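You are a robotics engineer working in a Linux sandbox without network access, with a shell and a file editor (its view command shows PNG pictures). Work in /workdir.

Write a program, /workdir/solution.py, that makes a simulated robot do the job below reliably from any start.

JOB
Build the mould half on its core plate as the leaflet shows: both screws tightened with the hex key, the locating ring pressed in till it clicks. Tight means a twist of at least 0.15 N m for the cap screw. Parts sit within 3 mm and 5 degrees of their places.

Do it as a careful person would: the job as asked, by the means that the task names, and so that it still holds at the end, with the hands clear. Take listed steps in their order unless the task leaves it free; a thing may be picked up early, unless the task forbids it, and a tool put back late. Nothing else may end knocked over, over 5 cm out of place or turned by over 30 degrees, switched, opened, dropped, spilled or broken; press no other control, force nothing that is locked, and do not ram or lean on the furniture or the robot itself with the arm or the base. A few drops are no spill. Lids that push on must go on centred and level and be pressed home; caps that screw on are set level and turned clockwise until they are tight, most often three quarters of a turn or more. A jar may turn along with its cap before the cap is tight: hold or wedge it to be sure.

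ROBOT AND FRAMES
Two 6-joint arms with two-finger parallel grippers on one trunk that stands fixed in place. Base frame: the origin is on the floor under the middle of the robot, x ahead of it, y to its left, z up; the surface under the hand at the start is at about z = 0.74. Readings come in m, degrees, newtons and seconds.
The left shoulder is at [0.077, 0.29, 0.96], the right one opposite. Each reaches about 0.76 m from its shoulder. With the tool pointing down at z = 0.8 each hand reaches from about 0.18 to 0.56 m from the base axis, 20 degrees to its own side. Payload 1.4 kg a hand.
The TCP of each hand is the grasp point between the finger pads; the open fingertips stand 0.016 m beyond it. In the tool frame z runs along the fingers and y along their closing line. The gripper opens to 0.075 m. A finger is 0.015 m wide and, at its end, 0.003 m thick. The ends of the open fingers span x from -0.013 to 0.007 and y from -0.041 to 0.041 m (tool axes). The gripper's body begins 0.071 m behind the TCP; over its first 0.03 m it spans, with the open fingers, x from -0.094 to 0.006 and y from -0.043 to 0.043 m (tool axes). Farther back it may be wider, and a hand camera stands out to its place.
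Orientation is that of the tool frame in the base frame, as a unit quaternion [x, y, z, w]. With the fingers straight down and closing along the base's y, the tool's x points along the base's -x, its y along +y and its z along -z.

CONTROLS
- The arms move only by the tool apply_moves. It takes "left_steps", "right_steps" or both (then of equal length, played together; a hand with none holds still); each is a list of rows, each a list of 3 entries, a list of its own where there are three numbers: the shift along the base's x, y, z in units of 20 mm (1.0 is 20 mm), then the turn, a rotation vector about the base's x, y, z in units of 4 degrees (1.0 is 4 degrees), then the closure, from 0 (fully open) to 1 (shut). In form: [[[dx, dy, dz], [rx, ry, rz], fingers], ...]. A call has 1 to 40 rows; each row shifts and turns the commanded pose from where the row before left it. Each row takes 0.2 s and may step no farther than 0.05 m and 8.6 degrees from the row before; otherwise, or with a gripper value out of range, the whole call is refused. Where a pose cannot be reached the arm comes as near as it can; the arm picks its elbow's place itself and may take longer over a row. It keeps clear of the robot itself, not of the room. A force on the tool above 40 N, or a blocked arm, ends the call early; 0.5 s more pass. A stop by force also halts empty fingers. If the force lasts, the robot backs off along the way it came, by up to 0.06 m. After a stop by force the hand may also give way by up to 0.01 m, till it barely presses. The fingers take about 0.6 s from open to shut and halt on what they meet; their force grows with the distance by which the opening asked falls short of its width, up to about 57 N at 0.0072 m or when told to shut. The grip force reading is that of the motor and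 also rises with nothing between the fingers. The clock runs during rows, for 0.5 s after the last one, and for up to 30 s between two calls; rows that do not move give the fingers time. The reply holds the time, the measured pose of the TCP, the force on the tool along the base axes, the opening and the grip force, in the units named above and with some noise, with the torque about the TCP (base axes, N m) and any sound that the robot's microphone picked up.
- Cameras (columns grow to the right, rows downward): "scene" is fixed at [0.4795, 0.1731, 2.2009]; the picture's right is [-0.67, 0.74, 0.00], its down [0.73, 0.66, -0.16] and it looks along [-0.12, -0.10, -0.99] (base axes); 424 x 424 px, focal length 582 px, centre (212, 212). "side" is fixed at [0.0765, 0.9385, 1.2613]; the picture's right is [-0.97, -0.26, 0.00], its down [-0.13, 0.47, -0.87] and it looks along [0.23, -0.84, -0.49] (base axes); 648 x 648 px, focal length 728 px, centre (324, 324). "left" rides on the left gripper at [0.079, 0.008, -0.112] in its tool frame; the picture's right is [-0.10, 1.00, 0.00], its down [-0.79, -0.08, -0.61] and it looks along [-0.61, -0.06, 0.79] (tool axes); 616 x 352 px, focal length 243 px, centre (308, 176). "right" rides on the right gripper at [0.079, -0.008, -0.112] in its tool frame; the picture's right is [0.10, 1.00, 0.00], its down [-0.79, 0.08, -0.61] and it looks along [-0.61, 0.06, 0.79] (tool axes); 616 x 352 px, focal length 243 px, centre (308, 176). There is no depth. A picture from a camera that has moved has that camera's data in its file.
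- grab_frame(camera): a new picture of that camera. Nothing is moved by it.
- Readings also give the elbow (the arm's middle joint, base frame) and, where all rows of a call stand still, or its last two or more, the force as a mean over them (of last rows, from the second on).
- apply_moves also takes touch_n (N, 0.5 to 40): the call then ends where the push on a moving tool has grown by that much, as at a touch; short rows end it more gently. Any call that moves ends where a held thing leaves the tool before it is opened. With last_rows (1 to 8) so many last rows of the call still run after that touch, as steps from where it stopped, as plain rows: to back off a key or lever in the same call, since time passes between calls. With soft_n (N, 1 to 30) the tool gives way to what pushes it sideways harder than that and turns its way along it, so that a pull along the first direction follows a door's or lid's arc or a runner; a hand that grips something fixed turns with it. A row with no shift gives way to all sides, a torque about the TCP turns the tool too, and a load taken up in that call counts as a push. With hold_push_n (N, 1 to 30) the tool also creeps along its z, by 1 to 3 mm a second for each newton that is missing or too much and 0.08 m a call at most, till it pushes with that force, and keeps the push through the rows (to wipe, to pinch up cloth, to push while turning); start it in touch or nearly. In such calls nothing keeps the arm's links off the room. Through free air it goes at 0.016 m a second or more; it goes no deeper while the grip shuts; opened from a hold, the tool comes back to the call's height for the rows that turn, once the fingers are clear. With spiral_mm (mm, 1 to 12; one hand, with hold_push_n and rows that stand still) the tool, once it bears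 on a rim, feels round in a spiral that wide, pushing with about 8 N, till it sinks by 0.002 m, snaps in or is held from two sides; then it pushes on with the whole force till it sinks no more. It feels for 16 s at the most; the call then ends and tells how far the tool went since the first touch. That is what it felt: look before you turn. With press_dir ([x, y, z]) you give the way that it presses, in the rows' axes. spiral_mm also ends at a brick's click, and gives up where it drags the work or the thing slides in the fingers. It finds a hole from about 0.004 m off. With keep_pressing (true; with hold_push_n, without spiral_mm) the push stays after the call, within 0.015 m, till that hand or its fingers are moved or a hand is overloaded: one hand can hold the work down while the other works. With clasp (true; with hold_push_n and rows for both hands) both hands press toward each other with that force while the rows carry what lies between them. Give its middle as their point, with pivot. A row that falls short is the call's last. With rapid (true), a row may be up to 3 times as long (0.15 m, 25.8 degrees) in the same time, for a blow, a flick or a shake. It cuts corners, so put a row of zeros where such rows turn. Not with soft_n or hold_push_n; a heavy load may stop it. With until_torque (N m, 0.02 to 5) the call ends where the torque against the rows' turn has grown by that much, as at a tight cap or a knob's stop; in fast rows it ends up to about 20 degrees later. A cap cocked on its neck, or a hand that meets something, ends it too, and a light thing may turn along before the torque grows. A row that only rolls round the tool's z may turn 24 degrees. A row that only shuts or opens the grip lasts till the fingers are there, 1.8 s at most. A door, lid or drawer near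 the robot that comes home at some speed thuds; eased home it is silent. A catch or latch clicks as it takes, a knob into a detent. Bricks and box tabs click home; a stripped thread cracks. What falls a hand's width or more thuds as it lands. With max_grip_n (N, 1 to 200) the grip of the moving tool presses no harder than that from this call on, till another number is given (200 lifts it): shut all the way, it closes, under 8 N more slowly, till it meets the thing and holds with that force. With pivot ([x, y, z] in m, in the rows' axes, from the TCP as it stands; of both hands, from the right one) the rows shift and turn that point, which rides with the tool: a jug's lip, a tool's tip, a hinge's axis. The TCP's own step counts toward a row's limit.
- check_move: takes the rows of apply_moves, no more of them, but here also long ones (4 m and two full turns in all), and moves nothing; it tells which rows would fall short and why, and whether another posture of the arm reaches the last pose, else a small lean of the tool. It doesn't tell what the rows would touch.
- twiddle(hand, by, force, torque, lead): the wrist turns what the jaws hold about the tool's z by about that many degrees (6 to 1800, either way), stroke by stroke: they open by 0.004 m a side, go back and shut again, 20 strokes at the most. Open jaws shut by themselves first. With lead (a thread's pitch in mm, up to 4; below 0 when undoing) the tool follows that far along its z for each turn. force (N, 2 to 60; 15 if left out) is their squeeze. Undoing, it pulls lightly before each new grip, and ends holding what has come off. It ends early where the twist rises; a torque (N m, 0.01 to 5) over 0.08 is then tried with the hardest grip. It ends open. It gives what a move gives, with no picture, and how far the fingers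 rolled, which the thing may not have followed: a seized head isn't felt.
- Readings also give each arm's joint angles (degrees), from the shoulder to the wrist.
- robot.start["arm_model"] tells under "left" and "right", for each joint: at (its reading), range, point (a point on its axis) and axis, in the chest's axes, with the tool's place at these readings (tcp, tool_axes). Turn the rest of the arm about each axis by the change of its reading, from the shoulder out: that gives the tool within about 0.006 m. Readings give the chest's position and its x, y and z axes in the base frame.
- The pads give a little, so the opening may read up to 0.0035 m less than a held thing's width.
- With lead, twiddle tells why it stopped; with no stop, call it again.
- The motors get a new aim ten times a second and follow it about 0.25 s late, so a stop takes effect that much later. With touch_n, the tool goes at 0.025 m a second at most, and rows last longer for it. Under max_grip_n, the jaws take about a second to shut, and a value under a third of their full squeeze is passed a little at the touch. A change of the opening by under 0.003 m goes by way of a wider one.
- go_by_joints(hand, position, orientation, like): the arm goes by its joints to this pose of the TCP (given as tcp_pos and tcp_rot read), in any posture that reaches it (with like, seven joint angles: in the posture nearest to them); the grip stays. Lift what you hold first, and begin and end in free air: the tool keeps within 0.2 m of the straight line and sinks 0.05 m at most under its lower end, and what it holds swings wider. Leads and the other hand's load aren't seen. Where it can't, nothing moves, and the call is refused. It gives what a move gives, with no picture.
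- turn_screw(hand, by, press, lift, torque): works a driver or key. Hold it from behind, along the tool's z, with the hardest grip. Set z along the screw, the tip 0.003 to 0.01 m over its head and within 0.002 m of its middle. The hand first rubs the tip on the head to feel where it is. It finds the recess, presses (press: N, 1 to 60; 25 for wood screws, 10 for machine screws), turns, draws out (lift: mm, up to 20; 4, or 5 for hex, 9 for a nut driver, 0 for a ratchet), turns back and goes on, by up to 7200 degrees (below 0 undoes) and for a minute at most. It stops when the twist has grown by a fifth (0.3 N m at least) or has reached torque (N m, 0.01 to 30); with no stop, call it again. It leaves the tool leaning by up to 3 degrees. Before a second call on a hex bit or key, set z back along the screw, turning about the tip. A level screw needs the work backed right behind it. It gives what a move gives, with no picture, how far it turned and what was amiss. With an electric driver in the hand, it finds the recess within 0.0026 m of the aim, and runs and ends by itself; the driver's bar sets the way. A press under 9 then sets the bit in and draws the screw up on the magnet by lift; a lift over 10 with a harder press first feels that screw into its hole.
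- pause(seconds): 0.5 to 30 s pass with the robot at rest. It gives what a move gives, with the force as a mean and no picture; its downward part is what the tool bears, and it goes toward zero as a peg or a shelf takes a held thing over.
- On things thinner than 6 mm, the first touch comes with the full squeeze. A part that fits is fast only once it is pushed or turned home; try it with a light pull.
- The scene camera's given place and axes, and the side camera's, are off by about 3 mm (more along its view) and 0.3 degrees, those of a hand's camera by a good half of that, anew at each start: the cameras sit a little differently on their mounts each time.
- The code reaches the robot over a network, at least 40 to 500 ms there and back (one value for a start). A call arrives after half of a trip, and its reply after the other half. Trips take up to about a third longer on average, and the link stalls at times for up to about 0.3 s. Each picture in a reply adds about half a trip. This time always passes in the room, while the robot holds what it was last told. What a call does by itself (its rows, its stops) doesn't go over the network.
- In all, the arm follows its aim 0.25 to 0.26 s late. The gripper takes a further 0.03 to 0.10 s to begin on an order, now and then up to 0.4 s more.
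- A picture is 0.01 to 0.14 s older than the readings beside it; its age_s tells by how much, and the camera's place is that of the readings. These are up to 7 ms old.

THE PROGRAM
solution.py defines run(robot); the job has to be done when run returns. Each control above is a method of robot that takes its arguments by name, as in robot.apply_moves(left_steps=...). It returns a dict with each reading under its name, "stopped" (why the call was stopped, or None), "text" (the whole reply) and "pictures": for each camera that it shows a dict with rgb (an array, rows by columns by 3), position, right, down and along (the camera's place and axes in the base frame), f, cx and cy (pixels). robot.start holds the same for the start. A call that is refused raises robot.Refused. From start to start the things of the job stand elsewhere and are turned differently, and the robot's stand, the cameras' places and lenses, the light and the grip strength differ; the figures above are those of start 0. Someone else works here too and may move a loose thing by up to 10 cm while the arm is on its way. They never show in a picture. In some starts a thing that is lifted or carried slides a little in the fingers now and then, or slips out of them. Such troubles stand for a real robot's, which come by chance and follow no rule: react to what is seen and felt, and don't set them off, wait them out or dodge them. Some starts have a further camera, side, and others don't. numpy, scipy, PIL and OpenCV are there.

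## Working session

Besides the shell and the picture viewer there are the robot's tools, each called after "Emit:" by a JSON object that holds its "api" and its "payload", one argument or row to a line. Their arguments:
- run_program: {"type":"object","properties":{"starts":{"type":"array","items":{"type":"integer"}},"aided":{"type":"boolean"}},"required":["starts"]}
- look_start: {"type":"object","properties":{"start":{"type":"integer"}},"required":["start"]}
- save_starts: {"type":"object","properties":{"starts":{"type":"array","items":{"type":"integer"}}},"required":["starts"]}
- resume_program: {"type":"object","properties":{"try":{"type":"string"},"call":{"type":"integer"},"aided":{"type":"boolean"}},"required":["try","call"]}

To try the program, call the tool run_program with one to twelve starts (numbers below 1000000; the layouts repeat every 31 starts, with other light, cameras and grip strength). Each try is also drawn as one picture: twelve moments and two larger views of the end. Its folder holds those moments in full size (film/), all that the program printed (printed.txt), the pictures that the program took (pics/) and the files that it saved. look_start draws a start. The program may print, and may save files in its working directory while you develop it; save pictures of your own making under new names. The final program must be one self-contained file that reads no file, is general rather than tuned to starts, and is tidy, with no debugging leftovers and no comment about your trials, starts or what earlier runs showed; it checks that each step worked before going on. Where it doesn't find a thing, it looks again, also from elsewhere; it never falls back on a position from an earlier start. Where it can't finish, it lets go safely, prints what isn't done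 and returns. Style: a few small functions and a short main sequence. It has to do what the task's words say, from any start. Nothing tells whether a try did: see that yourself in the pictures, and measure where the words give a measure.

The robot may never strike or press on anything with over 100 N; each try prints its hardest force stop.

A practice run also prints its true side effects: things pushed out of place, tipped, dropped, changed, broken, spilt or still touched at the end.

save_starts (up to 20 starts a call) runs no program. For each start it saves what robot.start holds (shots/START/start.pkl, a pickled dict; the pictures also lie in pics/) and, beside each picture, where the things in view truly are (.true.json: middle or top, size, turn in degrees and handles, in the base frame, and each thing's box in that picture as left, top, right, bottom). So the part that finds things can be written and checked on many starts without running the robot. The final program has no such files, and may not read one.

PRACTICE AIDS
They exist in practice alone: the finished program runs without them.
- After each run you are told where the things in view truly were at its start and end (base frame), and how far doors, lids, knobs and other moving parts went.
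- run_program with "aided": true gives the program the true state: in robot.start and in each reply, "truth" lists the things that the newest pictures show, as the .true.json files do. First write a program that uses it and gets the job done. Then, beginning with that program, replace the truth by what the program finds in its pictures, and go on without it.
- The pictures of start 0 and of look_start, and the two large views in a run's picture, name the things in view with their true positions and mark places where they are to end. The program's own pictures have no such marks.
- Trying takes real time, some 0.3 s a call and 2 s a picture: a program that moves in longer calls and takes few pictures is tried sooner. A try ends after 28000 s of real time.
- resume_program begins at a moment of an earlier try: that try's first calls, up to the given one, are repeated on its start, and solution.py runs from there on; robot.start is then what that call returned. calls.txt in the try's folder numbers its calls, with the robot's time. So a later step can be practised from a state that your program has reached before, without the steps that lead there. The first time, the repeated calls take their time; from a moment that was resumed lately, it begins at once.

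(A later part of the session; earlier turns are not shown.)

View /workdir/v/scenes0.png

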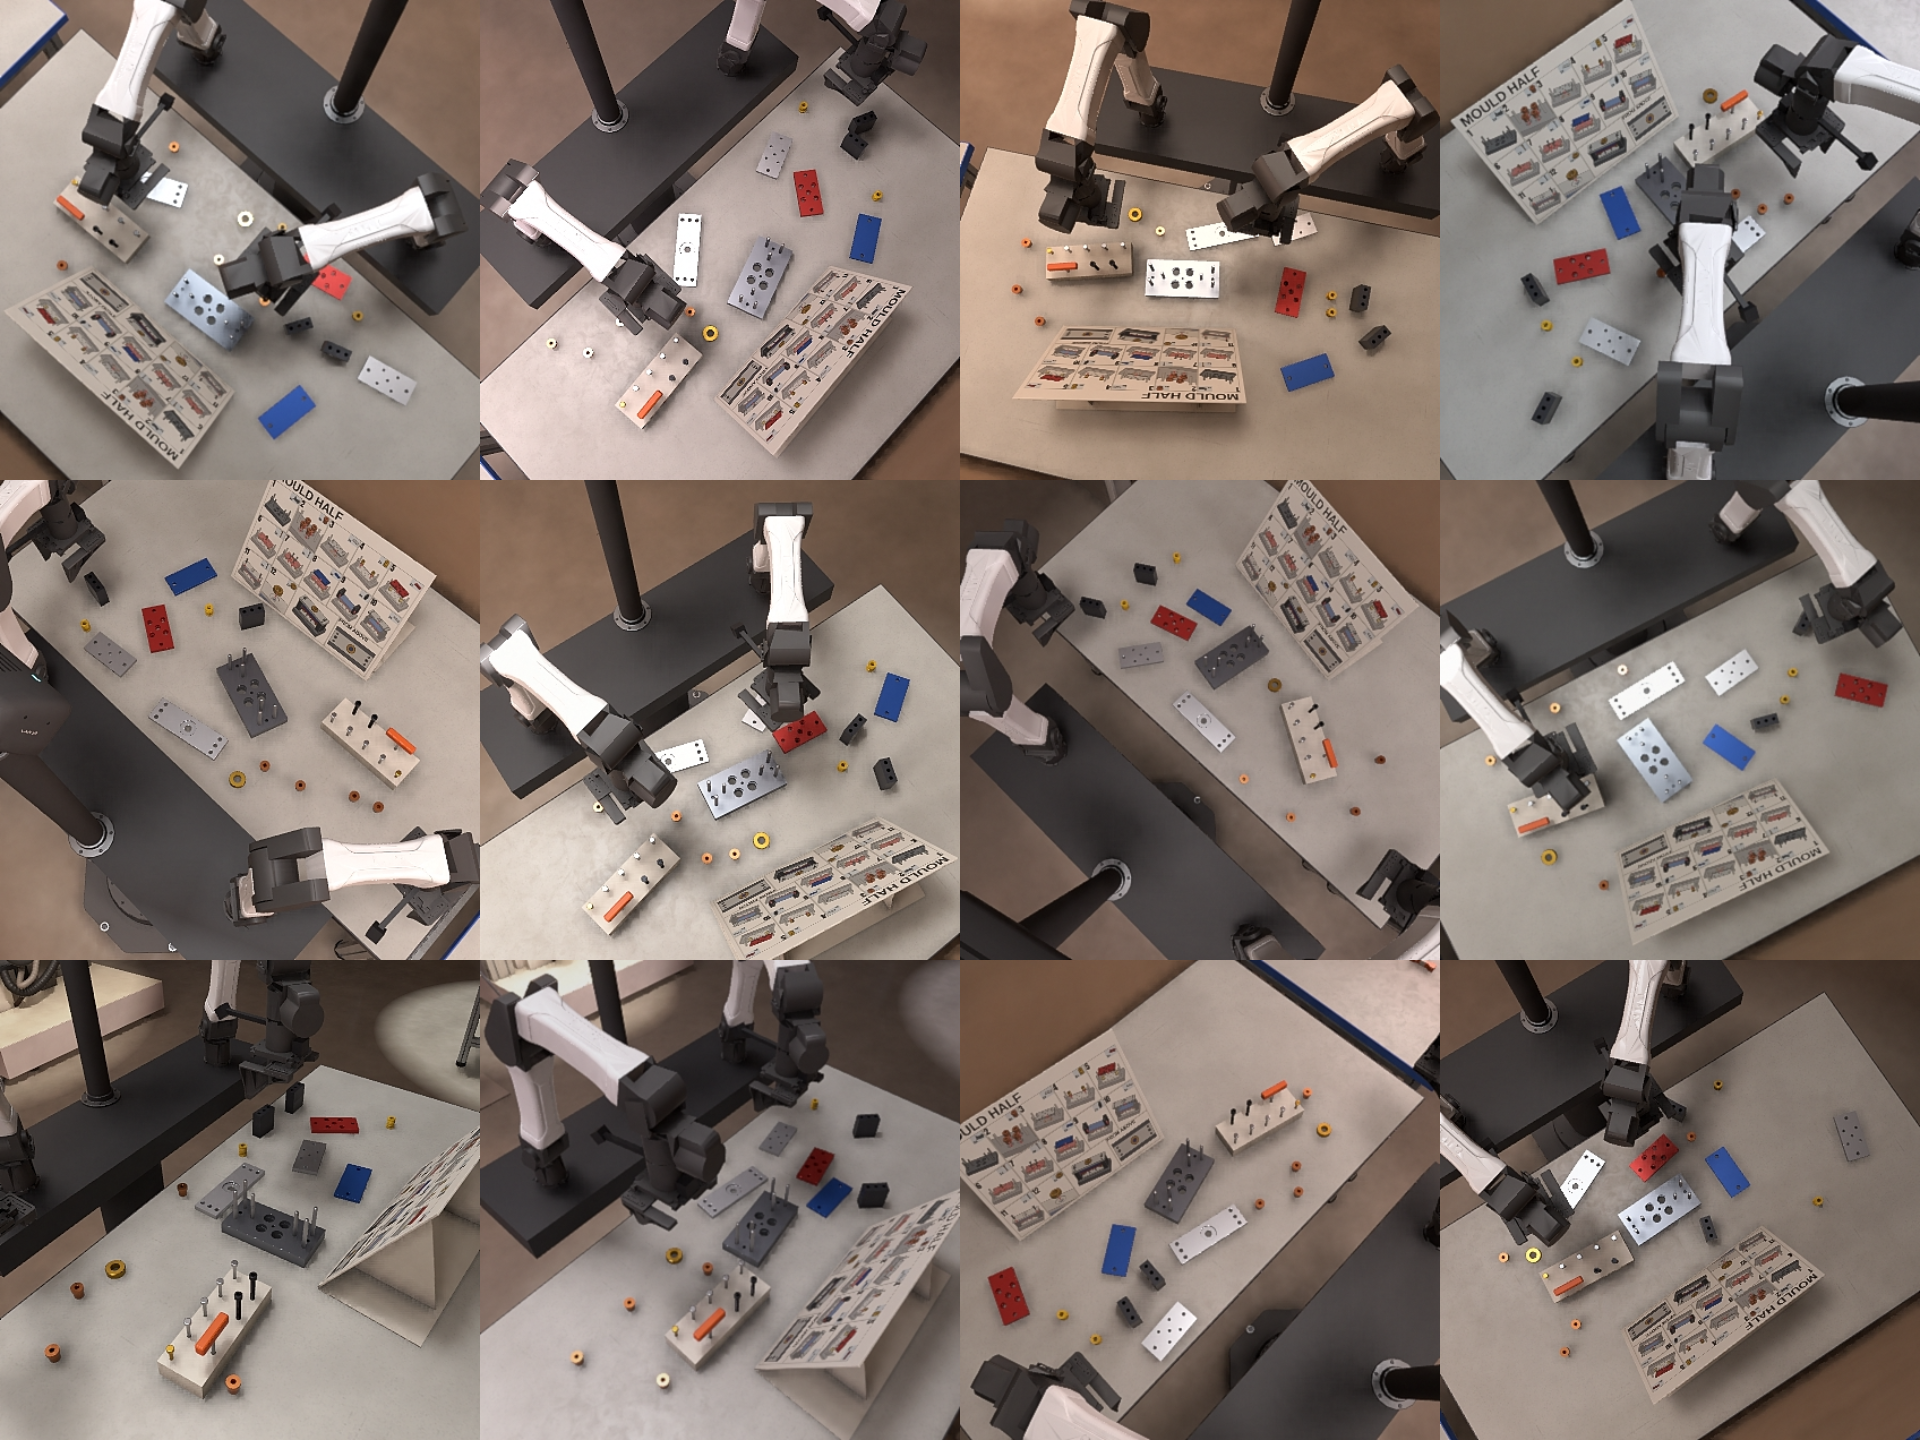

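View /workdir/v/a.png

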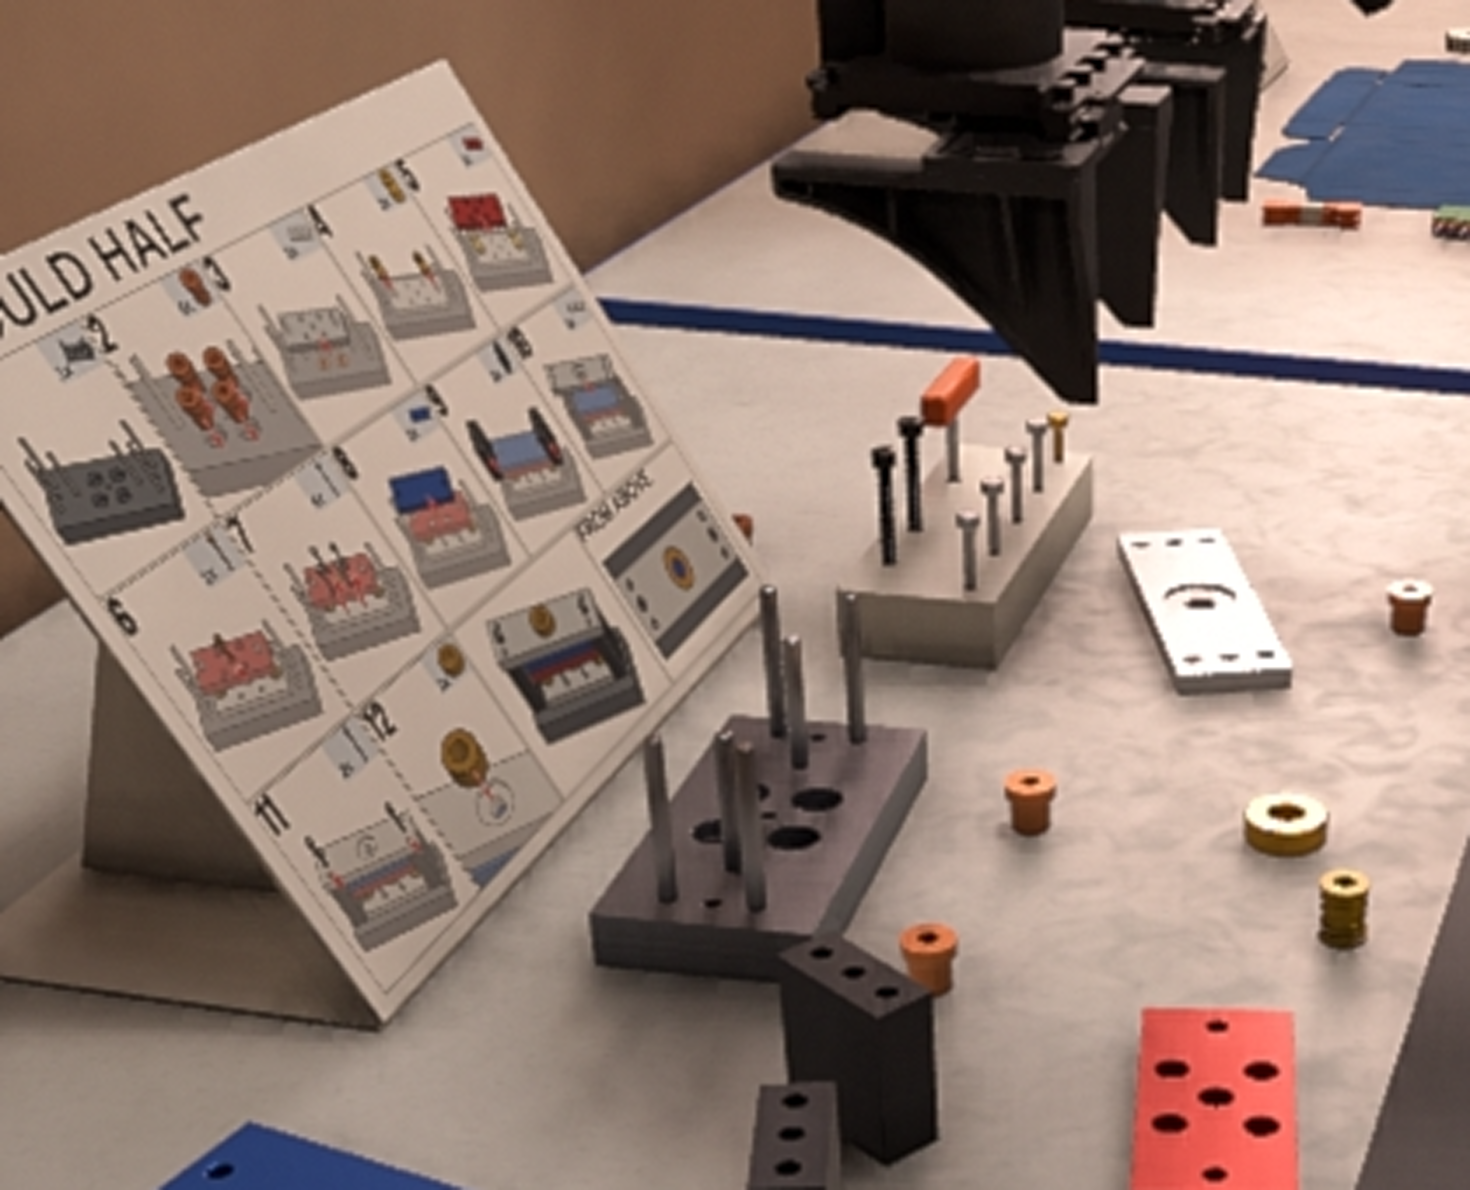

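```bash
cd /workdir; cat > stats.py <<'E'
import json,glob,pickle,numpy as np
from collections import defaultdict
D=defaultdict(list)
for i in range(31):
    s=pickle.load(open(f'shots/{i}/start.pkl','rb'))
    t=json.load(open(f'shots/{i}/pics/000_scene.true.json'))['things']
    p=s['pictures']
    cp=[x for x in t if x['name']=='core plate'][0]
    print(i,len(t),cp['centre'],cp['yaw'],cp['foot_top_z'][0],'L',s['left_tcp_pos'],'R',s['right_tcp_pos'],'sc',p['scene']['position'].round(2),p['scene']['f'],p['scene']['rgb'].shape[:2],'side' in p and (p['side']['position'].round(2).tolist(),p['side']['f']),p['left']['f'],p['left']['rgb'].shape[:2],s['chest position'][2])
    for x in t: D[x['name']].append(x['centre']+x['size']+[x['yaw']])
for k,v in D.items():
    v=np.array(v); print(k,len(v),v.min(0),v.max(0))
E
python3 stats.py
```

```text
0 16 [0.466, 0.077, 0.787] 95.0 0.74 L [0.304, 0.1352, 1.0047] R [0.3414, -0.1971, 0.965] sc [0.48 0.17 2.2 ] 582.5 (424, 424) ([0.08, 0.94, 1.26], 728.3) 243.3 (352, 616) 0.9601
1 16 [0.468, -0.01, 0.787] 109.0 0.74 L [0.2884, 0.4178, 0.9619] R [0.3077, -0.2473, 0.9654] sc [ 0.6  -0.28  2.18] 537.8 (424, 424) ([0.05, -0.87, 1.21], 715.5) 243.3 (352, 616) 0.9601
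2 16 [0.431, -0.142, 0.787] 100.0 0.74 L [0.2736, 0.0048, 0.9657] R [0.3223, -0.3376, 0.9652] sc [ 0.62 -0.05  1.86] 396.3 (424, 424) ([0.09, -0.99, 1.22], 790.9) 243.3 (352, 616) 0.9598
3 16 [0.49, -0.06, 0.787] -3.0 0.74 L [0.2695, 0.0495, 0.9655] R [0.3148, -0.2381, 0.9652] sc [0.16 0.22 1.85] 464.0 (424, 424) ([0.05, 0.95, 1.14], 890.2) 243.3 (352, 616) 0.9601
4 16 [0.414, 0.01, 0.787] -110.0 0.74 L [0.2781, 0.4382, 0.9618] R [0.2445, -0.4872, 0.9635] sc [-0.03 -0.38  2.12] 582.5 (424, 424) ([0.67, 0.81, 1.27], 771.7) 243.3 (352, 616) 0.9601
5 16 [0.407, -0.015, 0.787] 81.0 0.74 L [0.3191, 0.0951, 0.9656] R [0.3155, -0.2366, 1.0225] sc [ 0.69 -0.28  2.13] 557.0 (424, 424) ([0.04, 0.85, 1.27], 698.8) 243.3 (352, 616) 0.96
6 16 [0.546, 0.168, 0.787] -13.0 0.74 L [0.2237, 0.5012, 0.9647] R [0.2915, -0.4192, 0.9635] sc [ 0.19 -0.04  1.85] 382.7 (424, 424) ([0.26, 1.32, 1.29], 890.2) 243.3 (352, 616) 0.9601
7 16 [0.443, -0.08, 0.787] 8.0 0.74 L [0.3011, 0.3933, 0.9628] R [0.3186, -0.2329, 0.9913] sc [ 0.46 -0.02  2.24] 556.6 (424, 424) ([0.14, -0.9, 1.1], 710.8) 243.3 (352, 616) 0.9599
8 16 [0.449, -0.046, 0.787] -177.0 0.74 L [0.3183, 0.0972, 0.9655] R [0.2323, -0.4973, 0.9645] sc [ 0.8  -0.67  1.45] 456.4 (424, 424) ([0.1, 0.9, 1.14], 827.6) 243.3 (352, 616) 0.96
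9 16 [0.435, -0.046, 0.787] 98.0 0.74 L [0.3181, 0.1043, 0.9649] R [0.3556, -0.2628, 0.9652] sc [ 0.8  -0.59  1.6 ] 421.1 (424, 424) ([0.13, -0.98, 1.17], 876.6) 243.3 (352, 616) 0.96
10 16 [0.56, -0.034, 0.787] -74.0 0.74 L [0.2874, 0.4225, 0.9619] R [0.2299, -0.4998, 0.992] sc [0.21 0.26 1.84] 434.3 (424, 424) ([0.69, -0.9, 1.29], 790.5) 243.3 (352, 616) 0.96
11 16 [0.477, -0.005, 0.787] -88.0 0.74 L [0.2675, 0.0543, 0.9646] R [0.3303, -0.2152, 0.9867] sc [ 0.64 -0.06  2.25] 550.6 (424, 424) ([0.03, 0.98, 1.18], 636.6) 243.3 (352, 616) 0.96
12 16 [0.509, 0.072, 0.787] -97.0 0.74 L [0.3124, 0.1154, 0.9654] R [0.2684, -0.4581, 0.9628] sc [ 0.35 -0.08  1.88] 444.8 (424, 424) ([0.32, 0.95, 1.11], 731.1) 243.3 (352, 616) 0.9601
13 16 [0.392, -0.026, 0.787] 0.0 0.74 L [0.2901, 0.4162, 0.9639] R [0.3212, -0.2289, 0.9652] sc [0.75 0.09 2.18] 543.9 (424, 424) ([-0.05, -1.16, 1.31], 890.2) 243.3 (352, 616) 0.9599
14 16 [0.444, -0.133, 0.787] -1.0 0.74 L [0.2668, -0.0377, 0.9643] R [0.2659, -0.3517, 1.0306] sc [ 0.82 -0.28  2.18] 530.6 (424, 424) ([0.26, 0.91, 1.18], 753.4) 243.3 (352, 616) 0.96
15 16 [0.463, -0.093, 0.787] -85.0 0.74 L [0.3046, 0.3885, 0.9631] R [0.2897, -0.2638, 0.9958] sc [ 0.47 -0.1   1.89] 404.3 (424, 424) ([-0.02, -0.82, 1.15], 714.1) 243.3 (352, 616) 0.96
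16 16 [0.404, -0.314, 0.787] 135.0 0.74 L [0.2713, -0.0252, 0.9659] R [0.2758, -0.4287, 0.9647] sc [ 0.5  -0.69  2.17] 533.0 (424, 424) ([-0.84, -0.8, 1.34], 890.2) 243.3 (352, 616) 0.96
17 16 [0.449, 0.041, 0.787] 92.0 0.74 L [0.3075, 0.1285, 1.0084] R [0.2582, -0.4699, 0.9638] sc [ 0.18 -0.21  1.84] 428.6 (424, 424) ([0.06, -1.24, 1.13], 890.2) 243.3 (352, 616) 0.9599
18 16 [0.538, 0.079, 0.787] -81.0 0.74 L [0.3106, 0.1209, 0.9652] R [0.2496, -0.4777, 1.0268] sc [ 0.31 -0.05  1.96] 468.6 (424, 424) ([0.2, 0.97, 1.29], 543.7) 243.3 (352, 616) 0.96
19 16 [0.448, -0.028, 0.787] 162.0 0.74 L [0.2604, 0.085, 1.0187] R [0.3631, -0.2696, 0.9652] sc [0.64 0.16 1.84] 417.2 (424, 424) ([-0.02, 0.81, 1.3], 671.5) 243.3 (352, 616) 0.96
20 16 [0.544, -0.034, 0.787] -102.0 0.74 L [0.3222, 0.085, 0.9654] R [0.3378, -0.2738, 0.9656] sc [ 0.87 -0.76  1.45] 440.4 (424, 424) ([-0.0, 0.82, 1.2], 664.8) 243.3 (352, 616) 0.9599
21 16 [0.493, -0.061, 0.787] 14.0 0.74 L [0.2666, 0.0581, 0.9658] R [0.3429, -0.1948, 0.9648] sc [ 0.6  -0.06  2.23] 559.3 (424, 424) ([0.24, 0.91, 1.24], 740.1) 243.3 (352, 616) 0.96
22 16 [0.4, -0.134, 0.787] -87.0 0.74 L [0.3109, 0.3728, 0.9631] R [0.2827, -0.2755, 0.9642] sc [ 0.47 -0.12  1.94] 492.6 (424, 424) ([-0.0, 1.24, 1.15], 890.2) 243.3 (352, 616) 0.9601
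23 16 [0.566, 0.059, 0.787] -68.0 0.74 L [0.3023, 0.1381, 0.9982] R [0.2493, -0.4765, 0.9638] sc [ 0.07 -0.3   2.17] 557.8 (424, 424) ([-0.16, 1.18, 1.2], 820.4) 243.3 (352, 616) 0.9601
24 16 [0.512, -0.047, 0.787] 91.0 0.74 L [0.2585, 0.0898, 0.9945] R [0.2429, -0.4849, 1.0299] sc [0.16 0.12 1.88] 412.6 (424, 424) ([-0.05, 0.87, 1.16], 838.8) 243.3 (352, 616) 0.96
25 16 [0.358, -0.095, 0.787] -98.0 0.74 L [0.2714, 0.0061, 0.9662] R [0.3114, -0.3802, 0.9653] sc [ 0.66 -0.13  2.14] 557.1 (424, 424) ([0.04, 1.21, 1.37], 890.2) 243.3 (352, 616) 0.9602
26 16 [0.51, 0.018, 0.787] 3.0 0.74 L [0.2863, 0.4245, 0.9638] R [0.2318, -0.4988, 0.964] sc [0.02 0.07 1.82] 392.8 (424, 424) ([0.82, 0.82, 1.14], 669.0) 243.3 (352, 616) 0.9598
27 16 [0.445, -0.111, 0.787] -91.0 0.74 L [0.2725, 0.0005, 0.9921] R [0.2743, -0.2836, 0.9929] sc [ 0.51 -0.01  1.88] 460.2 (424, 424) ([0.02, -0.97, 1.14], 753.6) 243.3 (352, 616) 0.9599
28 16 [0.464, 0.061, 0.787] 71.0 0.74 L [0.3288, 0.2177, 0.9654] R [0.288, -0.422, 0.9618] sc [-0.02 -0.2   2.18] 477.8 (424, 424) ([-0.22, 0.87, 1.1], 596.9) 243.3 (352, 616) 0.9599
29 16 [0.592, -0.078, 0.787] 82.0 0.74 L [0.2641, 0.0664, 0.9985] R [0.2203, -0.5074, 0.9654] sc [0.2  0.76 1.42] 437.8 (424, 424) ([-0.04, 1.49, 1.54], 890.2) 243.3 (352, 616) 0.96
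30 16 [0.464, -0.1, 0.787] -83.0 0.74 L [0.2731, 0.0224, 0.965] R [0.2962, -0.3, 0.9641] sc [ 0.49 -0.14  2.2 ] 573.0 (424, 424) ([0.06, -0.87, 1.2], 597.0) 243.3 (352, 616) 0.9599
core plate 31 [ 3.58e-01 -3.14e-01  7.87e-01  1.80e-01  9.00e-02  9.40e-02 -1.77e+02] [5.92e-01 1.68e-01 7.87e-01 1.80e-01 9.00e-02 9.40e-02 1.62e+02]
support plate 31 [ 2.43e-01 -1.04e-01  7.45e-01  1.16e-01  5.60e-02  1.00e-02 -1.57e+02] [5.79e-01 5.57e-01 7.45e-01 1.16e-01 5.60e-02 1.00e-02 1.73e+02]
pin retainer 31 [ 2.43e-01 -4.60e-02  7.46e-01  1.16e-01  5.60e-02  1.20e-02 -1.67e+02] [6.56e-01 4.90e-01 7.46e-01 1.16e-01 5.60e-02 1.20e-02 1.78e+02]
ejector plate 31 [ 3.75e-01 -1.98e-01  7.44e-01  1.16e-01  5.60e-02  9.00e-03 -1.69e+02] [7.64e-01 4.61e-01 7.44e-01 1.16e-01 5.60e-02 9.00e-03 1.73e+02]
clamp plate 31 [ 2.32e-01 -2.20e-01  7.46e-01  1.80e-01  5.60e-02  1.20e-02 -1.15e+02] [4.25e-01 2.62e-01 7.46e-01 1.80e-01 5.60e-02 1.20e-02 1.14e+02]
core insert 124 [-6.00e-02 -6.79e-01  7.51e-01  2.20e-02  2.20e-02  2.30e-02 -1.79e+02] [7.79e-01 1.56e-01 7.51e-01 2.20e-02 2.20e-02 2.30e-02 1.78e+02]
ejector pin 123 [ 1.84e-01 -5.25e-01  7.80e-01  1.20e-02  1.20e-02  6.90e-02 -1.34e+02] [ 5.79e-01 -3.50e-02  7.80e-01  1.20e-02  1.20e-02  6.90e-02 -6.90e+01]
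sprue puller 31 [ 1.52e-01 -5.57e-01  7.74e-01  1.20e-02  1.20e-02  5.70e-02 -1.34e+02] [ 5.85e-01 -1.87e-01  7.74e-01  1.20e-02  1.20e-02  5.70e-02 -6.90e+01]
return spring 32 [ 2.23e-01 -9.40e-02  7.53e-01  2.00e-02  1.90e-02  2.60e-02 -1.67e+02] [7.06e-01 4.79e-01 7.53e-01 2.00e-02 1.90e-02 2.60e-02 1.69e+02]
spacer block 31 [ 2.43e-01 -2.23e-01  7.71e-01  2.40e-02  5.60e-02  6.20e-02 -1.79e+02] [7.04e-01 5.34e-01 7.71e-01 2.40e-02 5.60e-02 6.20e-02 1.75e+02]
```

Emit:
{"api": "look_start", "payload": {
  "start": 4
}}

```text
time: 0.0
left_tcp_pos: [0.2781, 0.4382, 0.9618]
left_tcp_rot: [-0.001, 1.0, 0.005, 0.002]
left_ft_force: [-0.2, 0.4, 0.3]
left_moment: [0.0, 0.02, 0.02]
left_gripper_width: 0.0749
left_finger_force: 0.0
left_joint angles: [-27.6, 5.0, 0.0, 103.4, 71.1, 90.5, -27.4]
left_elbow: [0.0947, 0.3197, 1.2243]
right_tcp_pos: [0.2445, -0.4872, 0.9635]
right_tcp_rot: [0.001, 1.0, -0.006, 0.0]
right_ft_force: [-0.1, -0.4, -0.4]
right_moment: [-0.01, 0.0, -0.01]
right_gripper_width: 0.0749
right_finger_force: 0.0
right_joint angles: [-39.0, 4.9, 0.0, 103.3, 71.4, 90.5, -38.9]
right_elbow: [0.0944, -0.3256, 1.2212]
chest position: [-0.0002, -0.0001, 0.9601]
chest axes: [[1.0, 0.0, 0.0], [0.0, 1.0, 0.0], [0.0, 0.0, 1.0]]
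pictures: runs/003_start4/pics/000_scene.png, runs/003_start4/pics/000_right.png, runs/003_start4/pics/000_left.png, runs/003_start4/pics/000_side.png
```

```bash
cd /workdir; cat > tops.py <<'E'
import pickle,json,numpy as np,cv2
def ortho(p,z=0.745,res=0.0028,x0=-0.15,x1=0.95,y0=-0.8,y1=0.7):
    xs=np.arange(x1,x0,-res); ys=np.arange(y1,y0,-res)
    X,Y=np.meshgrid(xs,ys,indexing='ij')
    P=np.stack([X,Y,np.full_like(X,z)],-1)-p['position']
    d=P@p['along']
    u=p['cx']+p['f']*(P@p['right'])/d-.5; v=p['cy']+p['f']*(P@p['down'])/d-.5
    im=cv2.remap(p['rgb'][...,::-1].copy(),u.astype('f4'),v.astype('f4'),cv2.INTER_CUBIC)
    for sy in (.3,-.3):
        for r in (.48,.6): cv2.circle(im,(int((y1-sy)/res),int((x1-.06)/res)),int(r/res),(0,255,0),1)
    return im
ims=[]
for i in range(31):
    s=pickle.load(open(f'shots/{i}/start.pkl','rb'))
    im=ortho(s['pictures']['scene']); cv2.putText(im,str(i),(5,25),0,.9,(0,255,255),2); ims.append(im)
ims+= [ims[0]*0]*5
for k in range(3):
    cv2.imwrite(f'v/tops{k}.png',np.vstack([np.hstack(ims[k*12+r*3:k*12+r*3+3]) for r in range(4)]))
for i in range(31):
    t=json.load(open(f'shots/{i}/pics/000_scene.true.json'))['things']
    o=[]
    for x in t:
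        c=np.array(x['centre'][:2]); dl=np.hypot(*(c-[.06,.3])); dr=np.hypot(*(c-[.06,-.3]))
        if x['name']=='core plate' or min(dl,dr)>.46 or min(dl,dr)<.2: o.append(f"{x['name']} L{dl:.2f} R{dr:.2f}")
    print(i,'; '.join(o))
E
python3 tops.py
```

```text
0 core plate L0.46 R0.55; core insert L0.77 R0.56
1 core plate L0.51 R0.50; ejector plate L0.52 R0.75; return spring L0.20 R0.71
2 core plate L0.58 R0.40; ejector plate L0.54 R0.72; core insert L0.93 R0.57; core insert L0.97 R0.54
3 core plate L0.56 R0.49; pin retainer L0.46 R0.67; ejector plate L0.55 R0.60; ejector pin L0.65 R0.49; ejector pin L0.67 R0.47; spacer block L0.47 R0.76
4 core plate L0.46 R0.47; ejector plate L0.48 R0.80; spacer block L0.52 R0.66
5 core plate L0.47 R0.45; core insert L0.63 R0.50
6 core plate L0.50 R0.67; ejector plate L0.55 R0.83; ejector pin L0.58 R0.54; ejector pin L0.59 R0.51; core insert L0.80 R0.54; ejector pin L0.59 R0.47; return spring L0.63 R0.98
7 core plate L0.54 R0.44; pin retainer L0.48 R0.86; ejector plate L0.49 R0.59; core insert L0.56 R0.18; core insert L0.85 R0.58
8 core plate L0.52 R0.46; ejector plate L0.46 R0.66; core insert L0.83 R0.52
9 core plate L0.51 R0.45; ejector plate L0.47 R0.62; core insert L0.86 R0.47
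10 core plate L0.60 R0.57; pin retainer L0.59 R0.92; ejector plate L0.50 R0.68; clamp plate L0.47 R0.48; ejector pin L0.68 R0.48; ejector pin L0.71 R0.47; core insert L0.86 R0.46
11 core plate L0.52 R0.51; support plate L0.55 R0.95; core insert L0.82 R0.54; core insert L0.89 R0.58; spacer block L0.57 R0.64
12 core plate L0.50 R0.58; ejector plate L0.53 R0.89; core insert L0.84 R0.50; ejector pin L0.66 R0.56; ejector pin L0.68 R0.54; ejector pin L0.71 R0.52; ejector pin L0.74 R0.51; sprue puller L0.77 R0.50; spacer block L0.47 R0.74
13 core plate L0.47 R0.43; core insert L0.54 R0.62
14 core plate L0.58 R0.42; ejector plate L0.47 R0.57; core insert L0.83 R0.52
15 core plate L0.56 R0.45; pin retainer L0.63 R0.62; core insert L0.67 R0.52; core insert L0.69 R0.46; ejector pin L0.84 R0.47; sprue puller L0.89 R0.49; return spring L0.55 R0.64; spacer block L0.53 R0.75
16 core plate L0.70 R0.34; pin retainer L0.69 R0.65; return spring L0.66 R0.57; spacer block L0.83 R0.65
17 core plate L0.47 R0.52; ejector plate L0.52 R0.67; ejector pin L0.65 R0.47
18 core plate L0.53 R0.61; ejector plate L0.54 R0.86; core insert L0.61 R0.53; ejector pin L0.65 R0.49; ejector pin L0.68 R0.48; ejector pin L0.71 R0.47; ejector pin L0.75 R0.47; sprue puller L0.78 R0.47; return spring L0.67 R1.01
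19 core plate L0.51 R0.47; core insert L0.72 R0.19; return spring L0.50 R0.82; spacer block L0.56 R0.77
20 core plate L0.59 R0.55; ejector plate L0.50 R0.72; core insert L0.92 R0.72; spacer block L0.63 R0.93
21 core plate L0.56 R0.49; ejector plate L0.54 R0.78; core insert L0.91 R0.68
22 core plate L0.55 R0.38; pin retainer L0.52 R0.55; ejector plate L0.59 R0.75; core insert L0.69 R0.46
23 core plate L0.56 R0.62; ejector plate L0.70 R0.94; return spring L0.52 R0.79
24 core plate L0.57 R0.52; pin retainer L0.48 R0.62; core insert L0.86 R0.62; sprue puller L0.84 R0.47; return spring L0.47 R0.72; spacer block L0.58 R0.86
25 core plate L0.49 R0.36; core insert L0.55 R0.17; core insert L0.63 R0.20; core insert L0.72 R0.17
26 core plate L0.53 R0.55; ejector plate L0.55 R0.70; ejector pin L0.72 R0.46; ejector pin L0.76 R0.48; core insert L0.59 R0.50; ejector pin L0.85 R0.52; sprue puller L0.89 R0.54; return spring L0.52 R0.85
27 core plate L0.56 R0.43; ejector plate L0.50 R0.67; core insert L0.65 R0.50; return spring L0.48 R0.56
28 core plate L0.47 R0.54; support plate L0.55 R0.99; ejector plate L0.60 R0.92; ejector pin L0.58 R0.49; core insert L0.88 R0.63; ejector pin L0.60 R0.47; spacer block L0.54 R0.72
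29 core plate L0.65 R0.58; ejector plate L0.54 R0.76; ejector pin L0.71 R0.47; core insert L0.89 R0.46; ejector pin L0.74 R0.47; core insert L0.97 R0.60; ejector pin L0.78 R0.48; ejector pin L0.82 R0.49; sprue puller L0.86 R0.50; return spring L0.54 R0.64; spacer block L0.55 R0.50
30 core plate L0.57 R0.45; pin retainer L0.50 R0.60; ejector plate L0.54 R0.78; core insert L0.70 R0.51; return spring L0.18 R0.61
```

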